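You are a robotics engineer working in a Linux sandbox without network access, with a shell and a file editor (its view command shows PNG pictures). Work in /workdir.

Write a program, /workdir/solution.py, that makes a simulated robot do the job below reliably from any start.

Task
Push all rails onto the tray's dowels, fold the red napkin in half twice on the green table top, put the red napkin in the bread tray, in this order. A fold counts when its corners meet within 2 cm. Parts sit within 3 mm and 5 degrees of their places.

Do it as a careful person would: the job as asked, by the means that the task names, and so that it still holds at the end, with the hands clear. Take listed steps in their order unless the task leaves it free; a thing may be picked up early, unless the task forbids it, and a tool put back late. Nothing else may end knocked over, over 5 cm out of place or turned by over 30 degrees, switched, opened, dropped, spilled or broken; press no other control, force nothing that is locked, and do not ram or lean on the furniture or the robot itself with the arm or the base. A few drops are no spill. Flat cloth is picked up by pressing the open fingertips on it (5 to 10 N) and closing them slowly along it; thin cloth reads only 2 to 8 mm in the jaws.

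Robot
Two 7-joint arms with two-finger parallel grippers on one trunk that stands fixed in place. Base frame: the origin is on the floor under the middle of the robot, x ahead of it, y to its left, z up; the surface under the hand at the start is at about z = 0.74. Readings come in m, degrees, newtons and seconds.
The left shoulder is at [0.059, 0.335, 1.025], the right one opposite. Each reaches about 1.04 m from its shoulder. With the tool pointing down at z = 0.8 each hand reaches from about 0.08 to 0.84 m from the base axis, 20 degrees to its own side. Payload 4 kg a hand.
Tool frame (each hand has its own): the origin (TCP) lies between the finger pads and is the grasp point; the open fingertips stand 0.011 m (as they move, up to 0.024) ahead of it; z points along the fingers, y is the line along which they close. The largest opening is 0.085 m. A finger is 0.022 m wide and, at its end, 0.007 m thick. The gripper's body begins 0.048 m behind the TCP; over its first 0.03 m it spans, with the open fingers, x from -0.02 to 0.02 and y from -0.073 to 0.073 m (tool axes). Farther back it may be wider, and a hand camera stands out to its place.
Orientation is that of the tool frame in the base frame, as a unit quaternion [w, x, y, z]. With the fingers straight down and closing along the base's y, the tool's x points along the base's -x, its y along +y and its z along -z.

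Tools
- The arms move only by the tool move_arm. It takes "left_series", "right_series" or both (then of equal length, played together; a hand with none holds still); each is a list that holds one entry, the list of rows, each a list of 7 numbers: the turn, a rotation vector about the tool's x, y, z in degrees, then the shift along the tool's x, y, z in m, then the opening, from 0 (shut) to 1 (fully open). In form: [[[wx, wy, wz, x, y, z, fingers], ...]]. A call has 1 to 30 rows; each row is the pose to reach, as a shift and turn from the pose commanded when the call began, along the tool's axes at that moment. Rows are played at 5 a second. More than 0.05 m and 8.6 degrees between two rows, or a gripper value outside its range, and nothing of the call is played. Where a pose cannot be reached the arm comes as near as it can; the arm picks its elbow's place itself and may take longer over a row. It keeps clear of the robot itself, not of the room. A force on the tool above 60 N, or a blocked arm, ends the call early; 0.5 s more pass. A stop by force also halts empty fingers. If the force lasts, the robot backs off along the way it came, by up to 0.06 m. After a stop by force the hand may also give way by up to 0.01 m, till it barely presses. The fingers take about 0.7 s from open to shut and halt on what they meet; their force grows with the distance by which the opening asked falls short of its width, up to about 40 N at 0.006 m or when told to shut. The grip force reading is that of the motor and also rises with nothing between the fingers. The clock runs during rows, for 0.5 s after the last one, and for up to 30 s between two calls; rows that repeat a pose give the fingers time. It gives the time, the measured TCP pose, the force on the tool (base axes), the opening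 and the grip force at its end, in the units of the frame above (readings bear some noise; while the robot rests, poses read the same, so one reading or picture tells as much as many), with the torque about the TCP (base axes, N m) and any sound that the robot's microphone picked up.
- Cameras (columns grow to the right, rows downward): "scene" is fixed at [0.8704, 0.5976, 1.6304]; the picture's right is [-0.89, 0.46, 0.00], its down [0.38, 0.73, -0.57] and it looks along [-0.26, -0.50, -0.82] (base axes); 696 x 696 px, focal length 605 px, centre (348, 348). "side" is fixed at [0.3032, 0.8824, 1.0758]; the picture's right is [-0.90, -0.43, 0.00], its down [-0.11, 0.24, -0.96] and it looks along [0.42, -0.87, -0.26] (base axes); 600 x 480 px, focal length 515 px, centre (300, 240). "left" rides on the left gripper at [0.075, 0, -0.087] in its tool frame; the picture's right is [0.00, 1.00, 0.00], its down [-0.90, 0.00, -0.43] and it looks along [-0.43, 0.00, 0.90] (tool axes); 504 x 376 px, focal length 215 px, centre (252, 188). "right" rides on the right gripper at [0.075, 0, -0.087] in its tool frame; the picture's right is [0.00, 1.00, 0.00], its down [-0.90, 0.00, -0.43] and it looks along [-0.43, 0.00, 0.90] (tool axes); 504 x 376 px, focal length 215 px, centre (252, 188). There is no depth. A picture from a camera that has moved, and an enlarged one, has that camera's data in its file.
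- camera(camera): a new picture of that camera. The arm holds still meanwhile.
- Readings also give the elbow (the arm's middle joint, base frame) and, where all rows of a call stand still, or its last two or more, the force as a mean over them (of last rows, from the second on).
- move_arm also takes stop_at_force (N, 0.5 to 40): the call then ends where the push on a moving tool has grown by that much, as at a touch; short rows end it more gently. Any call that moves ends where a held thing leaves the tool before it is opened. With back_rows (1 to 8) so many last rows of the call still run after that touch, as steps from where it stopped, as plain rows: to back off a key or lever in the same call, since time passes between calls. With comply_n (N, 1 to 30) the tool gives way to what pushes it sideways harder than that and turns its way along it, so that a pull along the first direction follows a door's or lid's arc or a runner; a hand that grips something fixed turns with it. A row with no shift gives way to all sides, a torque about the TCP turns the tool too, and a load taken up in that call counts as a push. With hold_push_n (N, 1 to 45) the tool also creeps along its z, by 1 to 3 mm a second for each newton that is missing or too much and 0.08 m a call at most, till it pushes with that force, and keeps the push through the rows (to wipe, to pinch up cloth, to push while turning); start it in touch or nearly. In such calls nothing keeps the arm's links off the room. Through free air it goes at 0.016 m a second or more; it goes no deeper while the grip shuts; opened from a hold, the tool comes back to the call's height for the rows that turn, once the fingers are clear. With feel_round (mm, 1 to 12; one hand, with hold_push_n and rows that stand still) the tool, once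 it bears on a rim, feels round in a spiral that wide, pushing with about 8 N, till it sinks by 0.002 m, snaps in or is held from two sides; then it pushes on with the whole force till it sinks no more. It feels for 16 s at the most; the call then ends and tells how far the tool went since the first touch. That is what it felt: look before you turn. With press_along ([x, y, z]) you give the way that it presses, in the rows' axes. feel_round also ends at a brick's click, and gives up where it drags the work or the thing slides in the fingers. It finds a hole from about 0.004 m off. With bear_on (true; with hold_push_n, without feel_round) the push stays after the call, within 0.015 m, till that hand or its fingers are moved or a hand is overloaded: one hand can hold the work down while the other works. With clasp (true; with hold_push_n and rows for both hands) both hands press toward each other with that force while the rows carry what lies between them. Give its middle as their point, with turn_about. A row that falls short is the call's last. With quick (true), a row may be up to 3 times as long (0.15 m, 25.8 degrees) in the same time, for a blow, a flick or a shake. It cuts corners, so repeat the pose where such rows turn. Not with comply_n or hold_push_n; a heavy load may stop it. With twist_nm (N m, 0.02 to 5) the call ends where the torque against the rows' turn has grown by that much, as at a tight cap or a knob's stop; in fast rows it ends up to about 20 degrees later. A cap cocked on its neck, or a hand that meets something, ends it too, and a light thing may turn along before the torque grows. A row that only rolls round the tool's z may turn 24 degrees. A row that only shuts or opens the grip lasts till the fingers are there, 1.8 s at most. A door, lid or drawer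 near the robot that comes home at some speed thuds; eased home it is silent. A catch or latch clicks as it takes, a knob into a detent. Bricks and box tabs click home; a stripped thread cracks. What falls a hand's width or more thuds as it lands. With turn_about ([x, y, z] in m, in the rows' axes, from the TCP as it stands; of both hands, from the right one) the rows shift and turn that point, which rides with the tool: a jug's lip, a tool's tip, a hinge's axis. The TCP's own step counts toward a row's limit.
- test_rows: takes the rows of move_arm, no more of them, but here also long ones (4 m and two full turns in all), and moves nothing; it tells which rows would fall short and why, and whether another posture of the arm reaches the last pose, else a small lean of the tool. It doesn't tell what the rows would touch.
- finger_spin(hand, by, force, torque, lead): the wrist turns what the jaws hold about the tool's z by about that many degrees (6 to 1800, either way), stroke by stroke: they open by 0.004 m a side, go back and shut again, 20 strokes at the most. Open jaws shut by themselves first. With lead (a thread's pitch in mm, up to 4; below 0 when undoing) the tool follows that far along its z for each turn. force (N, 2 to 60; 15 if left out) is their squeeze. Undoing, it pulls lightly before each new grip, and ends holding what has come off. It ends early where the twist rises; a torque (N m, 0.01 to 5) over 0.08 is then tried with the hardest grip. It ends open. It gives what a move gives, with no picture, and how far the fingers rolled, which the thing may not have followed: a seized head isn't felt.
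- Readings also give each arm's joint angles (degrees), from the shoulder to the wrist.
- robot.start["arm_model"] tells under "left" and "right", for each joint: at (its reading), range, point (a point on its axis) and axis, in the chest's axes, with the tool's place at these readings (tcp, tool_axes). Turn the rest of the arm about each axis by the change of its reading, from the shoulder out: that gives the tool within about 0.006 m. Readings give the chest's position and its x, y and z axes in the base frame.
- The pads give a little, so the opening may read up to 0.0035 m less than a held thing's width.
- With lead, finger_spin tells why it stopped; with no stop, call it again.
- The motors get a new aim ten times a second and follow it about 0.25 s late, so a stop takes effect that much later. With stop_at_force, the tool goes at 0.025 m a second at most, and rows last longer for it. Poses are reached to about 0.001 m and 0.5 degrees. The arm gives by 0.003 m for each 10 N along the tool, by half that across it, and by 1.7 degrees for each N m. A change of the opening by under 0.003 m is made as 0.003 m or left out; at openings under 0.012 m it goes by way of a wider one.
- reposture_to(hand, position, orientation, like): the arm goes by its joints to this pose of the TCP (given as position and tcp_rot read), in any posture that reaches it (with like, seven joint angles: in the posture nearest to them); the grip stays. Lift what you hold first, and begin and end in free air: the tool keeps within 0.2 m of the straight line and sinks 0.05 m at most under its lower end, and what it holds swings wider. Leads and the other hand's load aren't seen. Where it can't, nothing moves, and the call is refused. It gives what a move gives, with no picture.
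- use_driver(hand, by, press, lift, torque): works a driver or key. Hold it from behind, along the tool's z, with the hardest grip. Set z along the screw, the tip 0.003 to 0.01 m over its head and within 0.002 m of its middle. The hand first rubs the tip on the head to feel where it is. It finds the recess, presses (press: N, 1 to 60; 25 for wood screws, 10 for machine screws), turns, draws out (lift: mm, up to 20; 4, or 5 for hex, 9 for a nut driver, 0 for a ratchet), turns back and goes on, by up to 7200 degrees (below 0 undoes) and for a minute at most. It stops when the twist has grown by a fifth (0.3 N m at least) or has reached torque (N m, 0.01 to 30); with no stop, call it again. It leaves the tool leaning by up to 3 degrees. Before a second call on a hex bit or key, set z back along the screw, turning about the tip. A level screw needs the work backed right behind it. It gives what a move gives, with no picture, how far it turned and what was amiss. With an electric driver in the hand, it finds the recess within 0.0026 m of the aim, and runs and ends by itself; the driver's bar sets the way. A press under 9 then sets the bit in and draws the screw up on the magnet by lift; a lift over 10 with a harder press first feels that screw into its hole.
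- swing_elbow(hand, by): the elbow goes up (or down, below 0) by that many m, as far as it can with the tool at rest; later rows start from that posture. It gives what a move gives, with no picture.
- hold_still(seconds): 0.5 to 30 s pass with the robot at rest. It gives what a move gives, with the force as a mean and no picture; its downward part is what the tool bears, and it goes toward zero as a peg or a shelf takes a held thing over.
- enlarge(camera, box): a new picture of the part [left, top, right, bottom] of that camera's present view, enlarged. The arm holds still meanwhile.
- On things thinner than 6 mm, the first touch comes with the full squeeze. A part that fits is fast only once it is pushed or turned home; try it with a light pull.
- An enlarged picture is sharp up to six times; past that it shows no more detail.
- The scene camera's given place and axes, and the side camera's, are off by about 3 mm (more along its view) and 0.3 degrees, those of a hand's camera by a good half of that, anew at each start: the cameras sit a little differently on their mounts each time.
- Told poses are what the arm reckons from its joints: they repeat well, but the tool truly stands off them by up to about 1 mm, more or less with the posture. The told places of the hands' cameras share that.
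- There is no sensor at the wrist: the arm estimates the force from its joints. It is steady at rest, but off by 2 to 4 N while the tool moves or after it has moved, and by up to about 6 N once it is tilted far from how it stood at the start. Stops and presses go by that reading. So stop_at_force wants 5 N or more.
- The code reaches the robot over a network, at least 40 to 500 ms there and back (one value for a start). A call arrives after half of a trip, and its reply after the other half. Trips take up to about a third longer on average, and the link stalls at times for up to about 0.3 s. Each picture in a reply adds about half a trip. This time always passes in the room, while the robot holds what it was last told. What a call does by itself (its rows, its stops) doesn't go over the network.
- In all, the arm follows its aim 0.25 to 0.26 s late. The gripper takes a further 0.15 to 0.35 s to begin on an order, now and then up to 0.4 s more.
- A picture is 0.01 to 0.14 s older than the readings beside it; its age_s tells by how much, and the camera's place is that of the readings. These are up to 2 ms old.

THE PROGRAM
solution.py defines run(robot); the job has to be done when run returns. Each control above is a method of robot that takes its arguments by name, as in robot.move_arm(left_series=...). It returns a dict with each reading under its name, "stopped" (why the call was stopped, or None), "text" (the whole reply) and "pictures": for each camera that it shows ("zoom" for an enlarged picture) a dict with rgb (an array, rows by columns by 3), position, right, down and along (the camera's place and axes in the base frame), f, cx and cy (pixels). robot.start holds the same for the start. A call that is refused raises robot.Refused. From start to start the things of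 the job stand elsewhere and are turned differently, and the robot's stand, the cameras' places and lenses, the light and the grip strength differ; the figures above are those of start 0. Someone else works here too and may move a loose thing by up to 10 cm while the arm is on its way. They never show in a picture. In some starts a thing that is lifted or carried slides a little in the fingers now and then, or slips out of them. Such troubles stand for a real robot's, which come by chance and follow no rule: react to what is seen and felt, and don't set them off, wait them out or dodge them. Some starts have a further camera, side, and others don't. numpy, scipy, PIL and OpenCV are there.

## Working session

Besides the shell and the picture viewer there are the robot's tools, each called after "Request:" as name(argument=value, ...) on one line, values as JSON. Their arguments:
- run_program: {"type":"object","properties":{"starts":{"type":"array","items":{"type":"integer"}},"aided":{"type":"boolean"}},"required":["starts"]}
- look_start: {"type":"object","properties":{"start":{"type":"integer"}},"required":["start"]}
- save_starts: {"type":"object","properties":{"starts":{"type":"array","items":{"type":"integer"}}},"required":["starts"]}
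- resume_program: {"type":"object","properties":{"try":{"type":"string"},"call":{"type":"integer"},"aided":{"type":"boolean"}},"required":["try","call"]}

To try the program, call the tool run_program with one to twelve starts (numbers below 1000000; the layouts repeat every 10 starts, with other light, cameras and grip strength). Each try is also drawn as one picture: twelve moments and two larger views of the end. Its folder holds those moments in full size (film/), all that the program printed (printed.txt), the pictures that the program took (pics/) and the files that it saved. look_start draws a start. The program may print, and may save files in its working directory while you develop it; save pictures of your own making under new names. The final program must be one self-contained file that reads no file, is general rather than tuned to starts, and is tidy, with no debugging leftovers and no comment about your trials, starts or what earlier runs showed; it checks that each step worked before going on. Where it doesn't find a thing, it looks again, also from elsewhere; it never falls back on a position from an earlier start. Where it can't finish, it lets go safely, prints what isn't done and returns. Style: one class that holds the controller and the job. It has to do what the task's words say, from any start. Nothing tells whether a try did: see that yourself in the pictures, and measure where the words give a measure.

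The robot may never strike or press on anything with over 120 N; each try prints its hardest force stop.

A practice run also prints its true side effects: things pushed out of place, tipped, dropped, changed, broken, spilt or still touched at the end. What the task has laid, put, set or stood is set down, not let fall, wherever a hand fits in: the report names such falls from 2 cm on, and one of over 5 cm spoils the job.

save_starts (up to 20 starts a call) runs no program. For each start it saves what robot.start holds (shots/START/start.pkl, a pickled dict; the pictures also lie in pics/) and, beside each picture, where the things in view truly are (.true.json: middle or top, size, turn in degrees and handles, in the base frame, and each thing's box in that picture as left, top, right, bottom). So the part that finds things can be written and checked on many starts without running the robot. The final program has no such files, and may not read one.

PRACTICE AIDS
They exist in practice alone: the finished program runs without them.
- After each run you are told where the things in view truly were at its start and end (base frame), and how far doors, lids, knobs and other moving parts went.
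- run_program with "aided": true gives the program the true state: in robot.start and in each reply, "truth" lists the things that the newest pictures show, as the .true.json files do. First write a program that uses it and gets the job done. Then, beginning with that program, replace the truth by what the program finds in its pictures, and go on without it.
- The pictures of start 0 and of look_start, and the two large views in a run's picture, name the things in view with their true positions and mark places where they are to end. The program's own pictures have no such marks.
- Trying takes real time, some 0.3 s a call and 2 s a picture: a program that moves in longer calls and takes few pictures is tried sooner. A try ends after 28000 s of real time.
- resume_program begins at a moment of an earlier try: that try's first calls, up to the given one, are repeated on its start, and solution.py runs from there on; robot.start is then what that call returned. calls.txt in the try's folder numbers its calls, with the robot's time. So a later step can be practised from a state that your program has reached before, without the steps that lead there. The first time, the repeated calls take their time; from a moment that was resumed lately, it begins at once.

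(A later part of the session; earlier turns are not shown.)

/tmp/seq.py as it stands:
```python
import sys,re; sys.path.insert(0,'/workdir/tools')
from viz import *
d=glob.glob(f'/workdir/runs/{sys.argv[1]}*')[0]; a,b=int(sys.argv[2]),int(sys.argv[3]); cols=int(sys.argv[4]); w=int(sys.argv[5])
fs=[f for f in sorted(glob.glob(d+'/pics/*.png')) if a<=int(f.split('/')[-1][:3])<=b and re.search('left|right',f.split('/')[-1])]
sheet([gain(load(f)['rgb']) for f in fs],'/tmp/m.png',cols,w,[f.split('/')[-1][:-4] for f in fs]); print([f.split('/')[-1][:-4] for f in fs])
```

Request:
run_program(starts=[400,401,402,403,404,405,406,407,408,409,414,419])

```text
start 400: the program ran to its end; ended at 539 s after 331 calls; force stops 0; side effects: none; picture: runs/093_start400/film.png
truly, at the start (base frame, m): short tray rail middle [0.644, 0.134, 0.755], turned 4.0 degrees; short tray rail middle [0.663, 0.295, 0.755], turned -179.0 degrees; short tray rail middle [0.706, 0.21, 0.755], turned 12.0 degrees; long tray rail middle [0.709, 0.053, 0.755], turned 8.0 degrees; long tray rail middle [0.765, 0.38, 0.755], turned 3.0 degrees; red napkin middle [0.696, -0.08, 0.758], its own corners [[0.727, -0.055, 0.741], [0.767, -0.117, 0.759], [0.688, -0.214, 0.741], [0.616, 0.012, 0.741]], 32% lying open; green table top top [0.77, -0.08, 0.74], turned -90.0 degrees; bread tray inside top [0.675, -0.415, 0.752], turned -90.0 degrees; bread tray middle [0.71, -0.415, 0.758], turned -90.0 degrees
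truly, at the end (base frame, m): short tray rail middle [0.869, -0.424, 0.767], turned -91.0 degrees; short tray rail middle [0.557, -0.416, 0.767], turned 88.0 degrees; short tray rail middle [0.797, -0.422, 0.767], turned -92.0 degrees; long tray rail middle [0.71, -0.545, 0.767], turned -1.0 degrees; long tray rail middle [0.716, -0.294, 0.767], turned -1.0 degrees; red napkin middle [0.678, -0.416, 0.754], its own corners [[0.756, -0.338, 0.753], [0.754, -0.338, 0.758], [0.755, -0.336, 0.757], [0.754, -0.336, 0.754]], 25% lying open; green table top top [0.77, -0.08, 0.74], turned -90.0 degrees; bread tray inside top [0.677, -0.419, 0.752], turned -91.0 degrees; bread tray middle [0.713, -0.42, 0.758], turned -91.0 degrees
Once more: the rail has been moved
Once more: stopped in row 6 (left hand): the held thing left the tool; the commanded pose is now the measured one
Once more: stopped in row 8 (right hand): the held thing left the tool; the commanded pose is now the measured one
The rails are on their dowels, and the folded napkin lies in the tray.

start 401: the program ran to its end; ended at 601 s after 311 calls; force stops 0; side effects: none; picture: runs/093_start401/film.png
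truly, at the start (base frame, m): short tray rail middle [0.658, 0.085, 0.755], turned -162.0 degrees; short tray rail middle [0.747, 0.191, 0.755], turned 179.0 degrees; short tray rail middle [0.71, 0.241, 0.755], turned 0.0 degrees; long tray rail middle [0.72, 0.303, 0.755], turned -8.0 degrees; long tray rail middle [0.691, 0.423, 0.755], turned -13.0 degrees; red napkin middle [0.696, -0.08, 0.758], its own corners [[0.727, -0.055, 0.741], [0.767, -0.117, 0.759], [0.688, -0.214, 0.741], [0.616, 0.012, 0.741]], 32% lying open; green table top top [0.77, -0.08, 0.74], turned -90.0 degrees; bread tray inside top [0.675, -0.415, 0.752], turned -90.0 degrees; bread tray middle [0.71, -0.415, 0.758], turned -90.0 degrees
truly, at the end (base frame, m): short tray rail middle [0.868, -0.427, 0.767], turned 88.0 degrees; short tray rail middle [0.797, -0.425, 0.767], turned 88.0 degrees; short tray rail middle [0.556, -0.415, 0.767], turned -92.0 degrees; long tray rail middle [0.707, -0.547, 0.767], turned -2.0 degrees; long tray rail middle [0.718, -0.295, 0.767], turned -2.0 degrees; red napkin middle [0.674, -0.416, 0.754], its own corners [[0.751, -0.338, 0.753], [0.752, -0.338, 0.759], [0.752, -0.338, 0.758], [0.747, -0.335, 0.754]], 25% lying open; green table top top [0.77, -0.08, 0.74], turned -90.0 degrees; bread tray inside top [0.677, -0.42, 0.752], turned -92.0 degrees; bread tray middle [0.712, -0.421, 0.758], turned -92.0 degrees
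The rails are on their dowels, and the folded napkin lies in the tray.

start 402: the program ran to its end; ended at 734 s after 326 calls; force stops 0; side effects: none; picture: runs/093_start402/film.png
truly, at the start (base frame, m): short tray rail middle [0.731, 0.133, 0.755], turned 172.0 degrees; short tray rail middle [0.701, 0.193, 0.755], turned 5.0 degrees; short tray rail middle [0.691, 0.261, 0.755], turned 3.0 degrees; long tray rail middle [0.739, 0.313, 0.755], turned -2.0 degrees; long tray rail middle [0.78, 0.397, 0.755], turned 9.0 degrees; red napkin middle [0.689, -0.113, 0.753], its own corners [[0.724, -0.092, 0.74], [0.78, -0.139, 0.757], [0.687, -0.262, 0.741], [0.578, -0.015, 0.741]], 38% lying open; green table top top [0.77, -0.08, 0.74], turned -90.0 degrees; bread tray inside top [0.675, -0.415, 0.752], turned -90.0 degrees; bread tray middle [0.71, -0.415, 0.758], turned -90.0 degrees
truly, at the end (base frame, m): short tray rail middle [0.799, -0.421, 0.767], turned 89.0 degrees; short tray rail middle [0.87, -0.423, 0.767], turned -91.0 degrees; short tray rail middle [0.558, -0.415, 0.767], turned -91.0 degrees; long tray rail middle [0.711, -0.545, 0.767], turned -1.0 degrees; long tray rail middle [0.717, -0.293, 0.767], turned -1.0 degrees; red napkin middle [0.676, -0.418, 0.754], its own corners [[0.753, -0.34, 0.753], [0.753, -0.34, 0.759], [0.753, -0.339, 0.758], [0.749, -0.337, 0.755]], 27% lying open; green table top top [0.77, -0.08, 0.74], turned -90.0 degrees; bread tray inside top [0.679, -0.418, 0.752], turned -91.0 degrees; bread tray middle [0.714, -0.419, 0.758], turned -91.0 degrees
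Once more: stopped in row 9 (left hand): the held thing left the tool; the commanded pose is now the measured one
The rails are on their dowels, and the folded napkin lies in the tray.

start 403: the program ran to its end; ended at 719 s after 339 calls; force stops 0; side effects: none; picture: runs/093_start403/film.png
truly, at the start (base frame, m): short tray rail middle [0.714, 0.057, 0.755], turned 26.0 degrees; short tray rail middle [0.641, 0.372, 0.755], turned -151.0 degrees; short tray rail middle [0.694, 0.165, 0.755], turned 12.0 degrees; long tray rail middle [0.701, 0.235, 0.755], turned -4.0 degrees; long tray rail middle [0.726, 0.281, 0.755], turned -1.0 degrees; red napkin middle [0.696, -0.13, 0.758], its own corners [[0.727, -0.105, 0.741], [0.767, -0.167, 0.759], [0.688, -0.264, 0.741], [0.616, -0.038, 0.741]], 32% lying open; green table top top [0.77, -0.13, 0.74], turned -90.0 degrees; bread tray inside top [0.675, -0.465, 0.752], turned -90.0 degrees; bread tray middle [0.71, -0.465, 0.758], turned -90.0 degrees
truly, at the end (base frame, m): short tray rail middle [0.868, -0.475, 0.767], turned -92.0 degrees; short tray rail middle [0.556, -0.466, 0.767], turned 88.0 degrees; short tray rail middle [0.797, -0.473, 0.767], turned -92.0 degrees; long tray rail middle [0.708, -0.596, 0.767], turned -2.0 degrees; long tray rail middle [0.716, -0.344, 0.767], turned -2.0 degrees; red napkin middle [0.679, -0.469, 0.754], its own corners [[0.756, -0.392, 0.753], [0.755, -0.392, 0.758], [0.757, -0.388, 0.757], [0.756, -0.389, 0.754]], 27% lying open; green table top top [0.77, -0.13, 0.74], turned -90.0 degrees; bread tray inside top [0.677, -0.469, 0.752], turned -92.0 degrees; bread tray middle [0.712, -0.47, 0.758], turned -92.0 degrees
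Once more: stopped in row 5 (left hand): the held thing left the tool; the commanded pose is now the measured one
Once more: the jaws did not close on the rail
The rails are on their dowels, and the folded napkin lies in the tray.

start 404: the program ran to its end; ended at 771 s after 444 calls; force stops 0; side effects: none; picture: runs/093_start404/film.png
truly, at the start (base frame, m): short tray rail middle [0.707, -0.051, 0.755], turned -1.0 degrees; short tray rail middle [0.811, 0.026, 0.755], turned 6.0 degrees; short tray rail middle [0.693, 0.123, 0.755], turned -167.0 degrees; long tray rail middle [0.71, 0.189, 0.755], turned 0.0 degrees; long tray rail middle [0.777, 0.321, 0.755], turned 2.0 degrees; red napkin middle [0.634, -0.218, 0.755], its own corners [[0.674, -0.182, 0.741], [0.724, -0.252, 0.76], [0.641, -0.31, 0.741], [0.537, -0.122, 0.742]], 36% lying open; green table top top [0.77, -0.18, 0.74], turned -90.0 degrees; bread tray inside top [0.675, -0.515, 0.752], turned -90.0 degrees; bread tray middle [0.71, -0.515, 0.758], turned -90.0 degrees
truly, at the end (base frame, m): short tray rail middle [0.87, -0.529, 0.767], turned -93.0 degrees; short tray rail middle [0.799, -0.526, 0.767], turned -93.0 degrees; short tray rail middle [0.558, -0.516, 0.767], turned 87.0 degrees; long tray rail middle [0.708, -0.648, 0.767], turned -3.0 degrees; long tray rail middle [0.72, -0.397, 0.767], turned -3.0 degrees; red napkin middle [0.68, -0.518, 0.754], its own corners [[0.761, -0.443, 0.753], [0.758, -0.443, 0.756], [0.759, -0.445, 0.754], [0.759, -0.439, 0.753]], 25% lying open; green table top top [0.77, -0.18, 0.74], turned -90.0 degrees; bread tray inside top [0.678, -0.521, 0.752], turned -93.0 degrees; bread tray middle [0.714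, -0.523, 0.758], turned -93.0 degrees
Once more: stopped in row 22 (right hand): the held thing left the tool; the commanded pose is now the measured one
Once more: stopped in row 4 (right hand): the held thing left the tool; the commanded pose is now the measured one
Once more: stopped in row 4 (right hand): the held thing left the tool; the commanded pose is now the measured one
Once more: stopped in row 9 (right hand): the held thing left the tool; the commanded pose is now the measured one
The rails are on their dowels, and the folded napkin lies in the tray.

start 405: the program ran to its end; ended at 665 s after 369 calls; force stops 0; side effects: none; picture: runs/093_start405/film.png
truly, at the start (base frame, m): short tray rail middle [0.709, 0.079, 0.755], turned 175.0 degrees; short tray rail middle [0.717, 0.154, 0.755], turned 12.0 degrees; short tray rail middle [0.645, 0.233, 0.755], turned 3.0 degrees; long tray rail middle [0.736, 0.31, 0.755], turned -7.0 degrees; long tray rail middle [0.739, 0.38, 0.755], turned 176.0 degrees; red napkin middle [0.696, -0.08, 0.758], its own corners [[0.727, -0.055, 0.741], [0.767, -0.117, 0.759], [0.688, -0.214, 0.741], [0.616, 0.012, 0.741]], 32% lying open; green table top top [0.77, -0.08, 0.74], turned -90.0 degrees; bread tray inside top [0.675, -0.415, 0.752], turned -90.0 degrees; bread tray middle [0.71, -0.415, 0.758], turned -90.0 degrees
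truly, at the end (base frame, m): short tray rail middle [0.87, -0.429, 0.767], turned 88.0 degrees; short tray rail middle [0.799, -0.426, 0.767], turned -92.0 degrees; short tray rail middle [0.558, -0.416, 0.767], turned -93.0 degrees; long tray rail middle [0.708, -0.548, 0.767], turned -2.0 degrees; long tray rail middle [0.719, -0.296, 0.767], turned 178.0 degrees; red napkin middle [0.682, -0.417, 0.755], its own corners [[0.759, -0.339, 0.753], [0.767, -0.355, 0.755], [0.763, -0.338, 0.757], [0.759, -0.338, 0.755]], 26% lying open; green table top top [0.77, -0.08, 0.74], turned -90.0 degrees; bread tray inside top [0.678, -0.421, 0.752], turned -92.0 degrees; bread tray middle [0.714, -0.422, 0.758], turned -92.0 degrees
Once more: stopped in row 4 (right hand): the held thing left the tool; the commanded pose is now the measured one
Once more: stopped in row 9 (left hand): the held thing left the tool; the commanded pose is now the measured one
Once more: stopped in row 12 (left hand): the held thing left the tool; the commanded pose is now the measured one
Once more: the hem did not stand out evenly
The rails are on their dowels, and the folded napkin lies in the tray.

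start 406: the program ran to its end; ended at 554 s after 327 calls; force stops 0; side effects: none; picture: runs/093_start406/film.png
truly, at the start (base frame, m): short tray rail middle [0.667, 0.16, 0.755], turned -16.0 degrees; short tray rail middle [0.724, 0.508, 0.755], turned -177.0 degrees; short tray rail middle [0.641, 0.263, 0.755], turned -17.0 degrees; long tray rail middle [0.741, 0.343, 0.755], turned 4.0 degrees; long tray rail middle [0.71, 0.387, 0.755], turned 0.0 degrees; red napkin middle [0.696, -0.03, 0.758], its own corners [[0.727, -0.005, 0.741], [0.767, -0.067, 0.759], [0.688, -0.164, 0.741], [0.616, 0.062, 0.741]], 32% lying open; green table top top [0.77, -0.03, 0.74], turned -90.0 degrees; bread tray inside top [0.675, -0.365, 0.752], turned -90.0 degrees
truly, at the end (base frame, m): short tray rail middle [0.869, -0.385, 0.767], turned -94.0 degrees; short tray rail middle [0.558, -0.365, 0.767], turned 86.0 degrees; short tray rail middle [0.797, -0.38, 0.767], turned -94.0 degrees; long tray rail middle [0.705, -0.501, 0.767], turned -4.0 degrees; long tray rail middle [0.721, -0.25, 0.767], turned -4.0 degrees; red napkin middle [0.682, -0.37, 0.754], its own corners [[0.763, -0.297, 0.753], [0.762, -0.297, 0.757], [0.763, -0.293, 0.756], [0.762, -0.294, 0.754]], 26% lying open; green table top top [0.77, -0.03, 0.74], turned -90.0 degrees; bread tray inside top [0.677, -0.373, 0.752], turned -94.0 degrees; bread tray middle [0.713, -0.375, 0.758], turned -94.0 degrees
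The rails are on their dowels, and the folded napkin lies in the tray.

start 407: the program ran to its end; ended at 560 s after 307 calls; force stops 0; side effects: none; picture: runs/093_start407/film.png
truly, at the start (base frame, m): short tray rail middle [0.693, 0.104, 0.755], turned 164.0 degrees; short tray rail middle [0.675, 0.19, 0.755], turned -2.0 degrees; short tray rail middle [0.747, 0.251, 0.755], turned -2.0 degrees; long tray rail middle [0.733, 0.306, 0.755], turned 4.0 degrees; long tray rail middle [0.815, 0.382, 0.755], turned -7.0 degrees; red napkin middle [0.659, -0.129, 0.753], its own corners [[0.69, -0.109, 0.741], [0.746, -0.174, 0.756], [0.667, -0.251, 0.742], [0.57, -0.011, 0.741]], 35% lying open; green table top top [0.77, -0.08, 0.74], turned -90.0 degrees; bread tray inside top [0.675, -0.415, 0.752], turned -90.0 degrees; bread tray middle [0.71, -0.415, 0.758], turned -90.0 degrees
truly, at the end (base frame, m): short tray rail middle [0.867, -0.426, 0.767], turned 88.0 degrees; short tray rail middle [0.796, -0.423, 0.767], turned -92.0 degrees; short tray rail middle [0.555, -0.414, 0.767], turned -92.0 degrees; long tray rail middle [0.706, -0.546, 0.767], turned -2.0 degrees; long tray rail middle [0.716, -0.294, 0.767], turned -2.0 degrees; red napkin middle [0.677, -0.413, 0.754], its own corners [[0.754, -0.335, 0.753], [0.756, -0.338, 0.758], [0.756, -0.335, 0.758], [0.754, -0.334, 0.753]], 25% lying open; green table top top [0.77, -0.08, 0.74], turned -90.0 degrees; bread tray inside top [0.675, -0.418, 0.752], turned -92.0 degrees; bread tray middle [0.711, -0.42, 0.758], turned -92.0 degrees
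The rails are on their dowels, and the folded napkin lies in the tray.

start 408: the program ran to its end; ended at 627 s after 298 calls; force stops 0; side effects: none; picture: runs/093_start408/film.png
truly, at the start (base frame, m): short tray rail middle [0.71, 0.095, 0.755], turned 0.0 degrees; short tray rail middle [0.72, 0.144, 0.755], turned -171.0 degrees; short tray rail middle [0.688, 0.043, 0.755], turned -9.0 degrees; long tray rail middle [0.752, 0.25, 0.755], turned -5.0 degrees; long tray rail middle [0.729, 0.364, 0.755], turned 176.0 degrees; red napkin middle [0.696, -0.13, 0.758], its own corners [[0.727, -0.105, 0.741], [0.767, -0.167, 0.759], [0.688, -0.264, 0.741], [0.616, -0.038, 0.741]], 32% lying open; green table top top [0.77, -0.13, 0.74], turned -90.0 degrees; bread tray inside top [0.675, -0.465, 0.752], turned -90.0 degrees
truly, at the end (base frame, m): short tray rail middle [0.796, -0.476, 0.767], turned -93.0 degrees; short tray rail middle [0.555, -0.464, 0.767], turned 87.0 degrees; short tray rail middle [0.867, -0.479, 0.767], turned -93.0 degrees; long tray rail middle [0.705, -0.597, 0.767], turned -3.0 degrees; long tray rail middle [0.717, -0.346, 0.767], turned 177.0 degrees; red napkin middle [0.677, -0.467, 0.754], its own corners [[0.756, -0.389, 0.753], [0.753, -0.391, 0.758], [0.755, -0.387, 0.757], [0.755, -0.387, 0.754]], 25% lying open; green table top top [0.77, -0.13, 0.74], turned -90.0 degrees; bread tray inside top [0.676, -0.47, 0.752], turned -93.0 degrees; bread tray middle [0.711, -0.472, 0.758], turned -93.0 degrees
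The rails are on their dowels, and the folded napkin lies in the tray.

start 409: the program ran to its end; ended at 529 s after 319 calls; force stops 0; side effects: none; picture: runs/093_start409/film.png
truly, at the start (base frame, m): short tray rail middle [0.71, 0.145, 0.755], turned 0.0 degrees; short tray rail middle [0.691, 0.04, 0.755], turned -176.0 degrees; short tray rail middle [0.672, 0.185, 0.755], turned -2.0 degrees; long tray rail middle [0.744, 0.265, 0.755], turned -6.0 degrees; long tray rail middle [0.692, 0.431, 0.755], turned -175.0 degrees; red napkin middle [0.696, -0.126, 0.754], its own corners [[0.732, -0.104, 0.741], [0.778, -0.134, 0.766], [0.67, -0.257, 0.741], [0.6, -0.018, 0.741]], 37% lying open; green table top top [0.77, -0.08, 0.74], turned -90.0 degrees; bread tray inside top [0.675, -0.415, 0.752], turned -90.0 degrees; bread tray middle [0.71, -0.415, 0.758], turned -90.0 degrees
truly, at the end (base frame, m): short tray rail middle [0.797, -0.419, 0.767], turned -91.0 degrees; short tray rail middle [0.868, -0.42, 0.767], turned 89.0 degrees; short tray rail middle [0.556, -0.416, 0.767], turned -91.0 degrees; long tray rail middle [0.711, -0.544, 0.767], turned -1.0 degrees; long tray rail middle [0.714, -0.292, 0.767], turned 179.0 degrees; red napkin middle [0.68, -0.417, 0.754], its own corners [[0.756, -0.34, 0.753], [0.755, -0.339, 0.756], [0.756, -0.335, 0.754], [0.755, -0.336, 0.753]], 25% lying open; green table top top [0.77, -0.08, 0.74], turned -90.0 degrees; bread tray inside top [0.676, -0.418, 0.752], turned -91.0 degrees; bread tray middle [0.712, -0.418, 0.758], turned -91.0 degrees
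Once more: stopped in row 5 (right hand): the held thing left the tool; the commanded pose is now the measured one
The rails are on their dowels, and the folded napkin lies in the tray.

start 414: the program ran to its end; ended at 563 s after 312 calls; force stops 0; side effects: none; picture: runs/093_start414/film.png
truly, at the start (base frame, m): short tray rail middle [0.707, -0.051, 0.755], turned -1.0 degrees; short tray rail middle [0.811, 0.026, 0.755], turned 6.0 degrees; short tray rail middle [0.693, 0.123, 0.755], turned -167.0 degrees; long tray rail middle [0.71, 0.189, 0.755], turned 0.0 degrees; long tray rail middle [0.777, 0.321, 0.755], turned 2.0 degrees; red napkin middle [0.634, -0.218, 0.755], its own corners [[0.674, -0.182, 0.741], [0.724, -0.252, 0.76], [0.641, -0.31, 0.741], [0.537, -0.122, 0.742]], 36% lying open; green table top top [0.77, -0.18, 0.74], turned -90.0 degrees; bread tray inside top [0.675, -0.515, 0.752], turned -90.0 degrees; bread tray middle [0.71, -0.515, 0.758], turned -90.0 degrees
truly, at the end (base frame, m): short tray rail middle [0.869, -0.527, 0.767], turned -92.0 degrees; short tray rail middle [0.558, -0.515, 0.767], turned -92.0 degrees; short tray rail middle [0.798, -0.524, 0.767], turned 88.0 degrees; long tray rail middle [0.708, -0.646, 0.767], turned -2.0 degrees; long tray rail middle [0.718, -0.395, 0.767], turned -2.0 degrees; red napkin middle [0.68, -0.518, 0.754], its own corners [[0.759, -0.443, 0.753], [0.757, -0.441, 0.756], [0.757, -0.443, 0.754], [0.754, -0.437, 0.753]], 26% lying open; green table top top [0.77, -0.18, 0.74], turned -90.0 degrees; bread tray inside top [0.678, -0.519, 0.752], turned -92.0 degrees; bread tray middle [0.713, -0.521, 0.758], turned -92.0 degrees
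Once more: the jaws did not close on the rail
The rails are on their dowels, and the folded napkin lies in the tray.

start 419: the program ran to its end; ended at 659 s after 373 calls; force stops 0; side effects: none; picture: runs/093_start419/film.png
truly, at the start (base frame, m): short tray rail middle [0.71, 0.145, 0.755], turned 0.0 degrees; short tray rail middle [0.691, 0.04, 0.755], turned -176.0 degrees; short tray rail middle [0.672, 0.185, 0.755], turned -2.0 degrees; long tray rail middle [0.744, 0.265, 0.755], turned -6.0 degrees; long tray rail middle [0.692, 0.431, 0.755], turned -175.0 degrees; red napkin middle [0.696, -0.126, 0.754], its own corners [[0.732, -0.104, 0.741], [0.778, -0.134, 0.766], [0.67, -0.257, 0.741], [0.6, -0.018, 0.741]], 37% lying open; green table top top [0.77, -0.08, 0.74], turned -90.0 degrees; bread tray inside top [0.675, -0.415, 0.752], turned -90.0 degrees
truly, at the end (base frame, m): short tray rail middle [0.799, -0.426, 0.767], turned -93.0 degrees; short tray rail middle [0.87, -0.43, 0.767], turned 87.0 degrees; short tray rail middle [0.559, -0.413, 0.767], turned -93.0 degrees; long tray rail middle [0.708, -0.547, 0.767], turned -3.0 degrees; long tray rail middle [0.721, -0.295, 0.767], turned 177.0 degrees; red napkin middle [0.674, -0.416, 0.755], its own corners [[0.762, -0.353, 0.753], [0.744, -0.333, 0.753], [0.745, -0.331, 0.753], [0.745, -0.33, 0.762]], 27% lying open; green table top top [0.77, -0.08, 0.74], turned -90.0 degrees; bread tray inside top [0.679, -0.42, 0.752], turned -93.0 degrees; bread tray middle [0.714, -0.422, 0.758], turned -93.0 degrees
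Once more: the jaws did not close on the rail
Once more: the napkin has left the tool
Once more: the hem did not stand out evenly
The rails are on their dowels, and the folded napkin lies in the tray.
```

```bash
cd /workdir; cp solution.py solution_093.py; rm -rf /tmp/src_093; cp -r src /tmp/src_093; ls runs/093_start419/pics | grep png | tail -48 | tr '\n' ' '; python3 /tmp/seq.py 093_start419 265 440 6 320
```

```text
209_right.png 211_right.png 213_right.png 216_left.png 217_right.png 218_scene.png 220_right.png 222_left.png 225_right.png 245_right.png 248_right.png 250_left.png 253_right.png 271_right.png 273_right.png 275_left.png 278_right.png 295_right.png 297_right.png 305_right.png 307_left.png 308_right.png 318_left.png 319_right.png 321_left.png 322_right.png 326_right.png 328_right.png 335_right.png 341_right.png 349_right.png 355_right.png 357_left.png 358_right.png 368_left.png 369_right.png 371_left.png 372_right.png 378_right.png 380_right.png 387_right.png 394_right.png 396_right.png 398_right.png 412_right.png 414_right.png 416_right.png 418_right.png ['271_right', '273_right', '275_left', '278_right', '295_right', '297_right', '305_right', '307_left', '308_right', '318_left', '319_right', '321_left', '322_right', '326_right', '328_right', '335_right', '341_right', '349_right', '355_right', '357_left', '358_right', '368_left', '369_right', '371_left', '372_right', '378_right', '380_right', '387_right', '394_right', '396_right', '398_right', '412_right', '414_right', '416_right', '418_right']
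```

View /tmp/m.png

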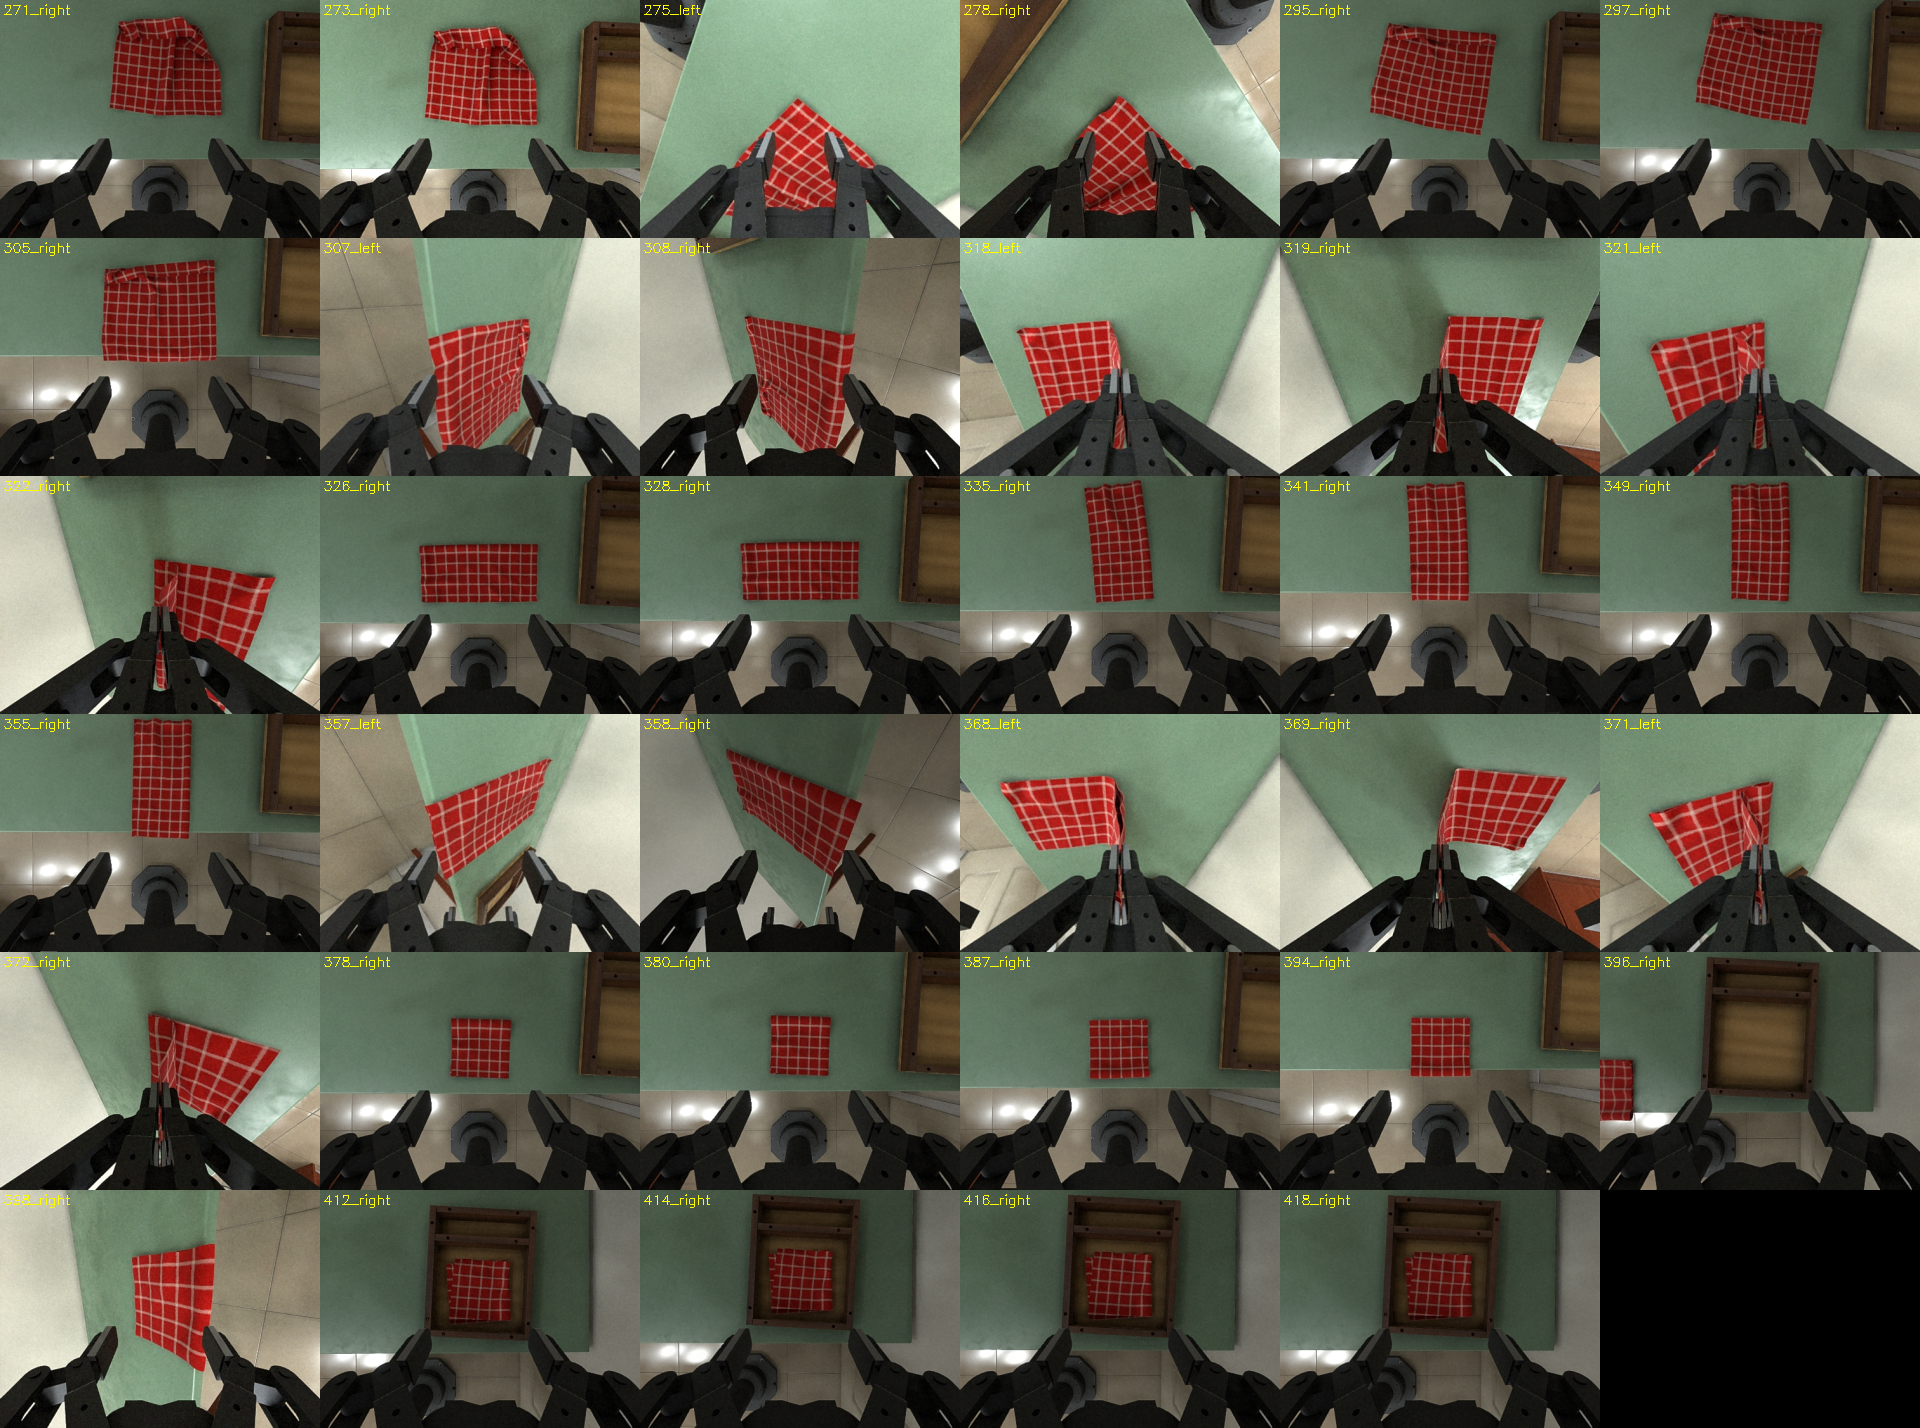

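```bash
cd /workdir; ls; cmp solution.py solution_093.py && echo same; wc -l solution.py src/*
```

```text
__pycache__
dev
pics
runs
shots
solution.py
solution_084.py
solution_092.py
solution_093.py
src
start0
tools
same
  1723 solution.py
   209 src/a_head.py
   143 src/b_motion.py
   241 src/c_vision.py
   548 src/d_rails.py
   546 src/e_cloth.py
    53 src/probe_base.py
    36 src/z_run.py
  3499 total
```

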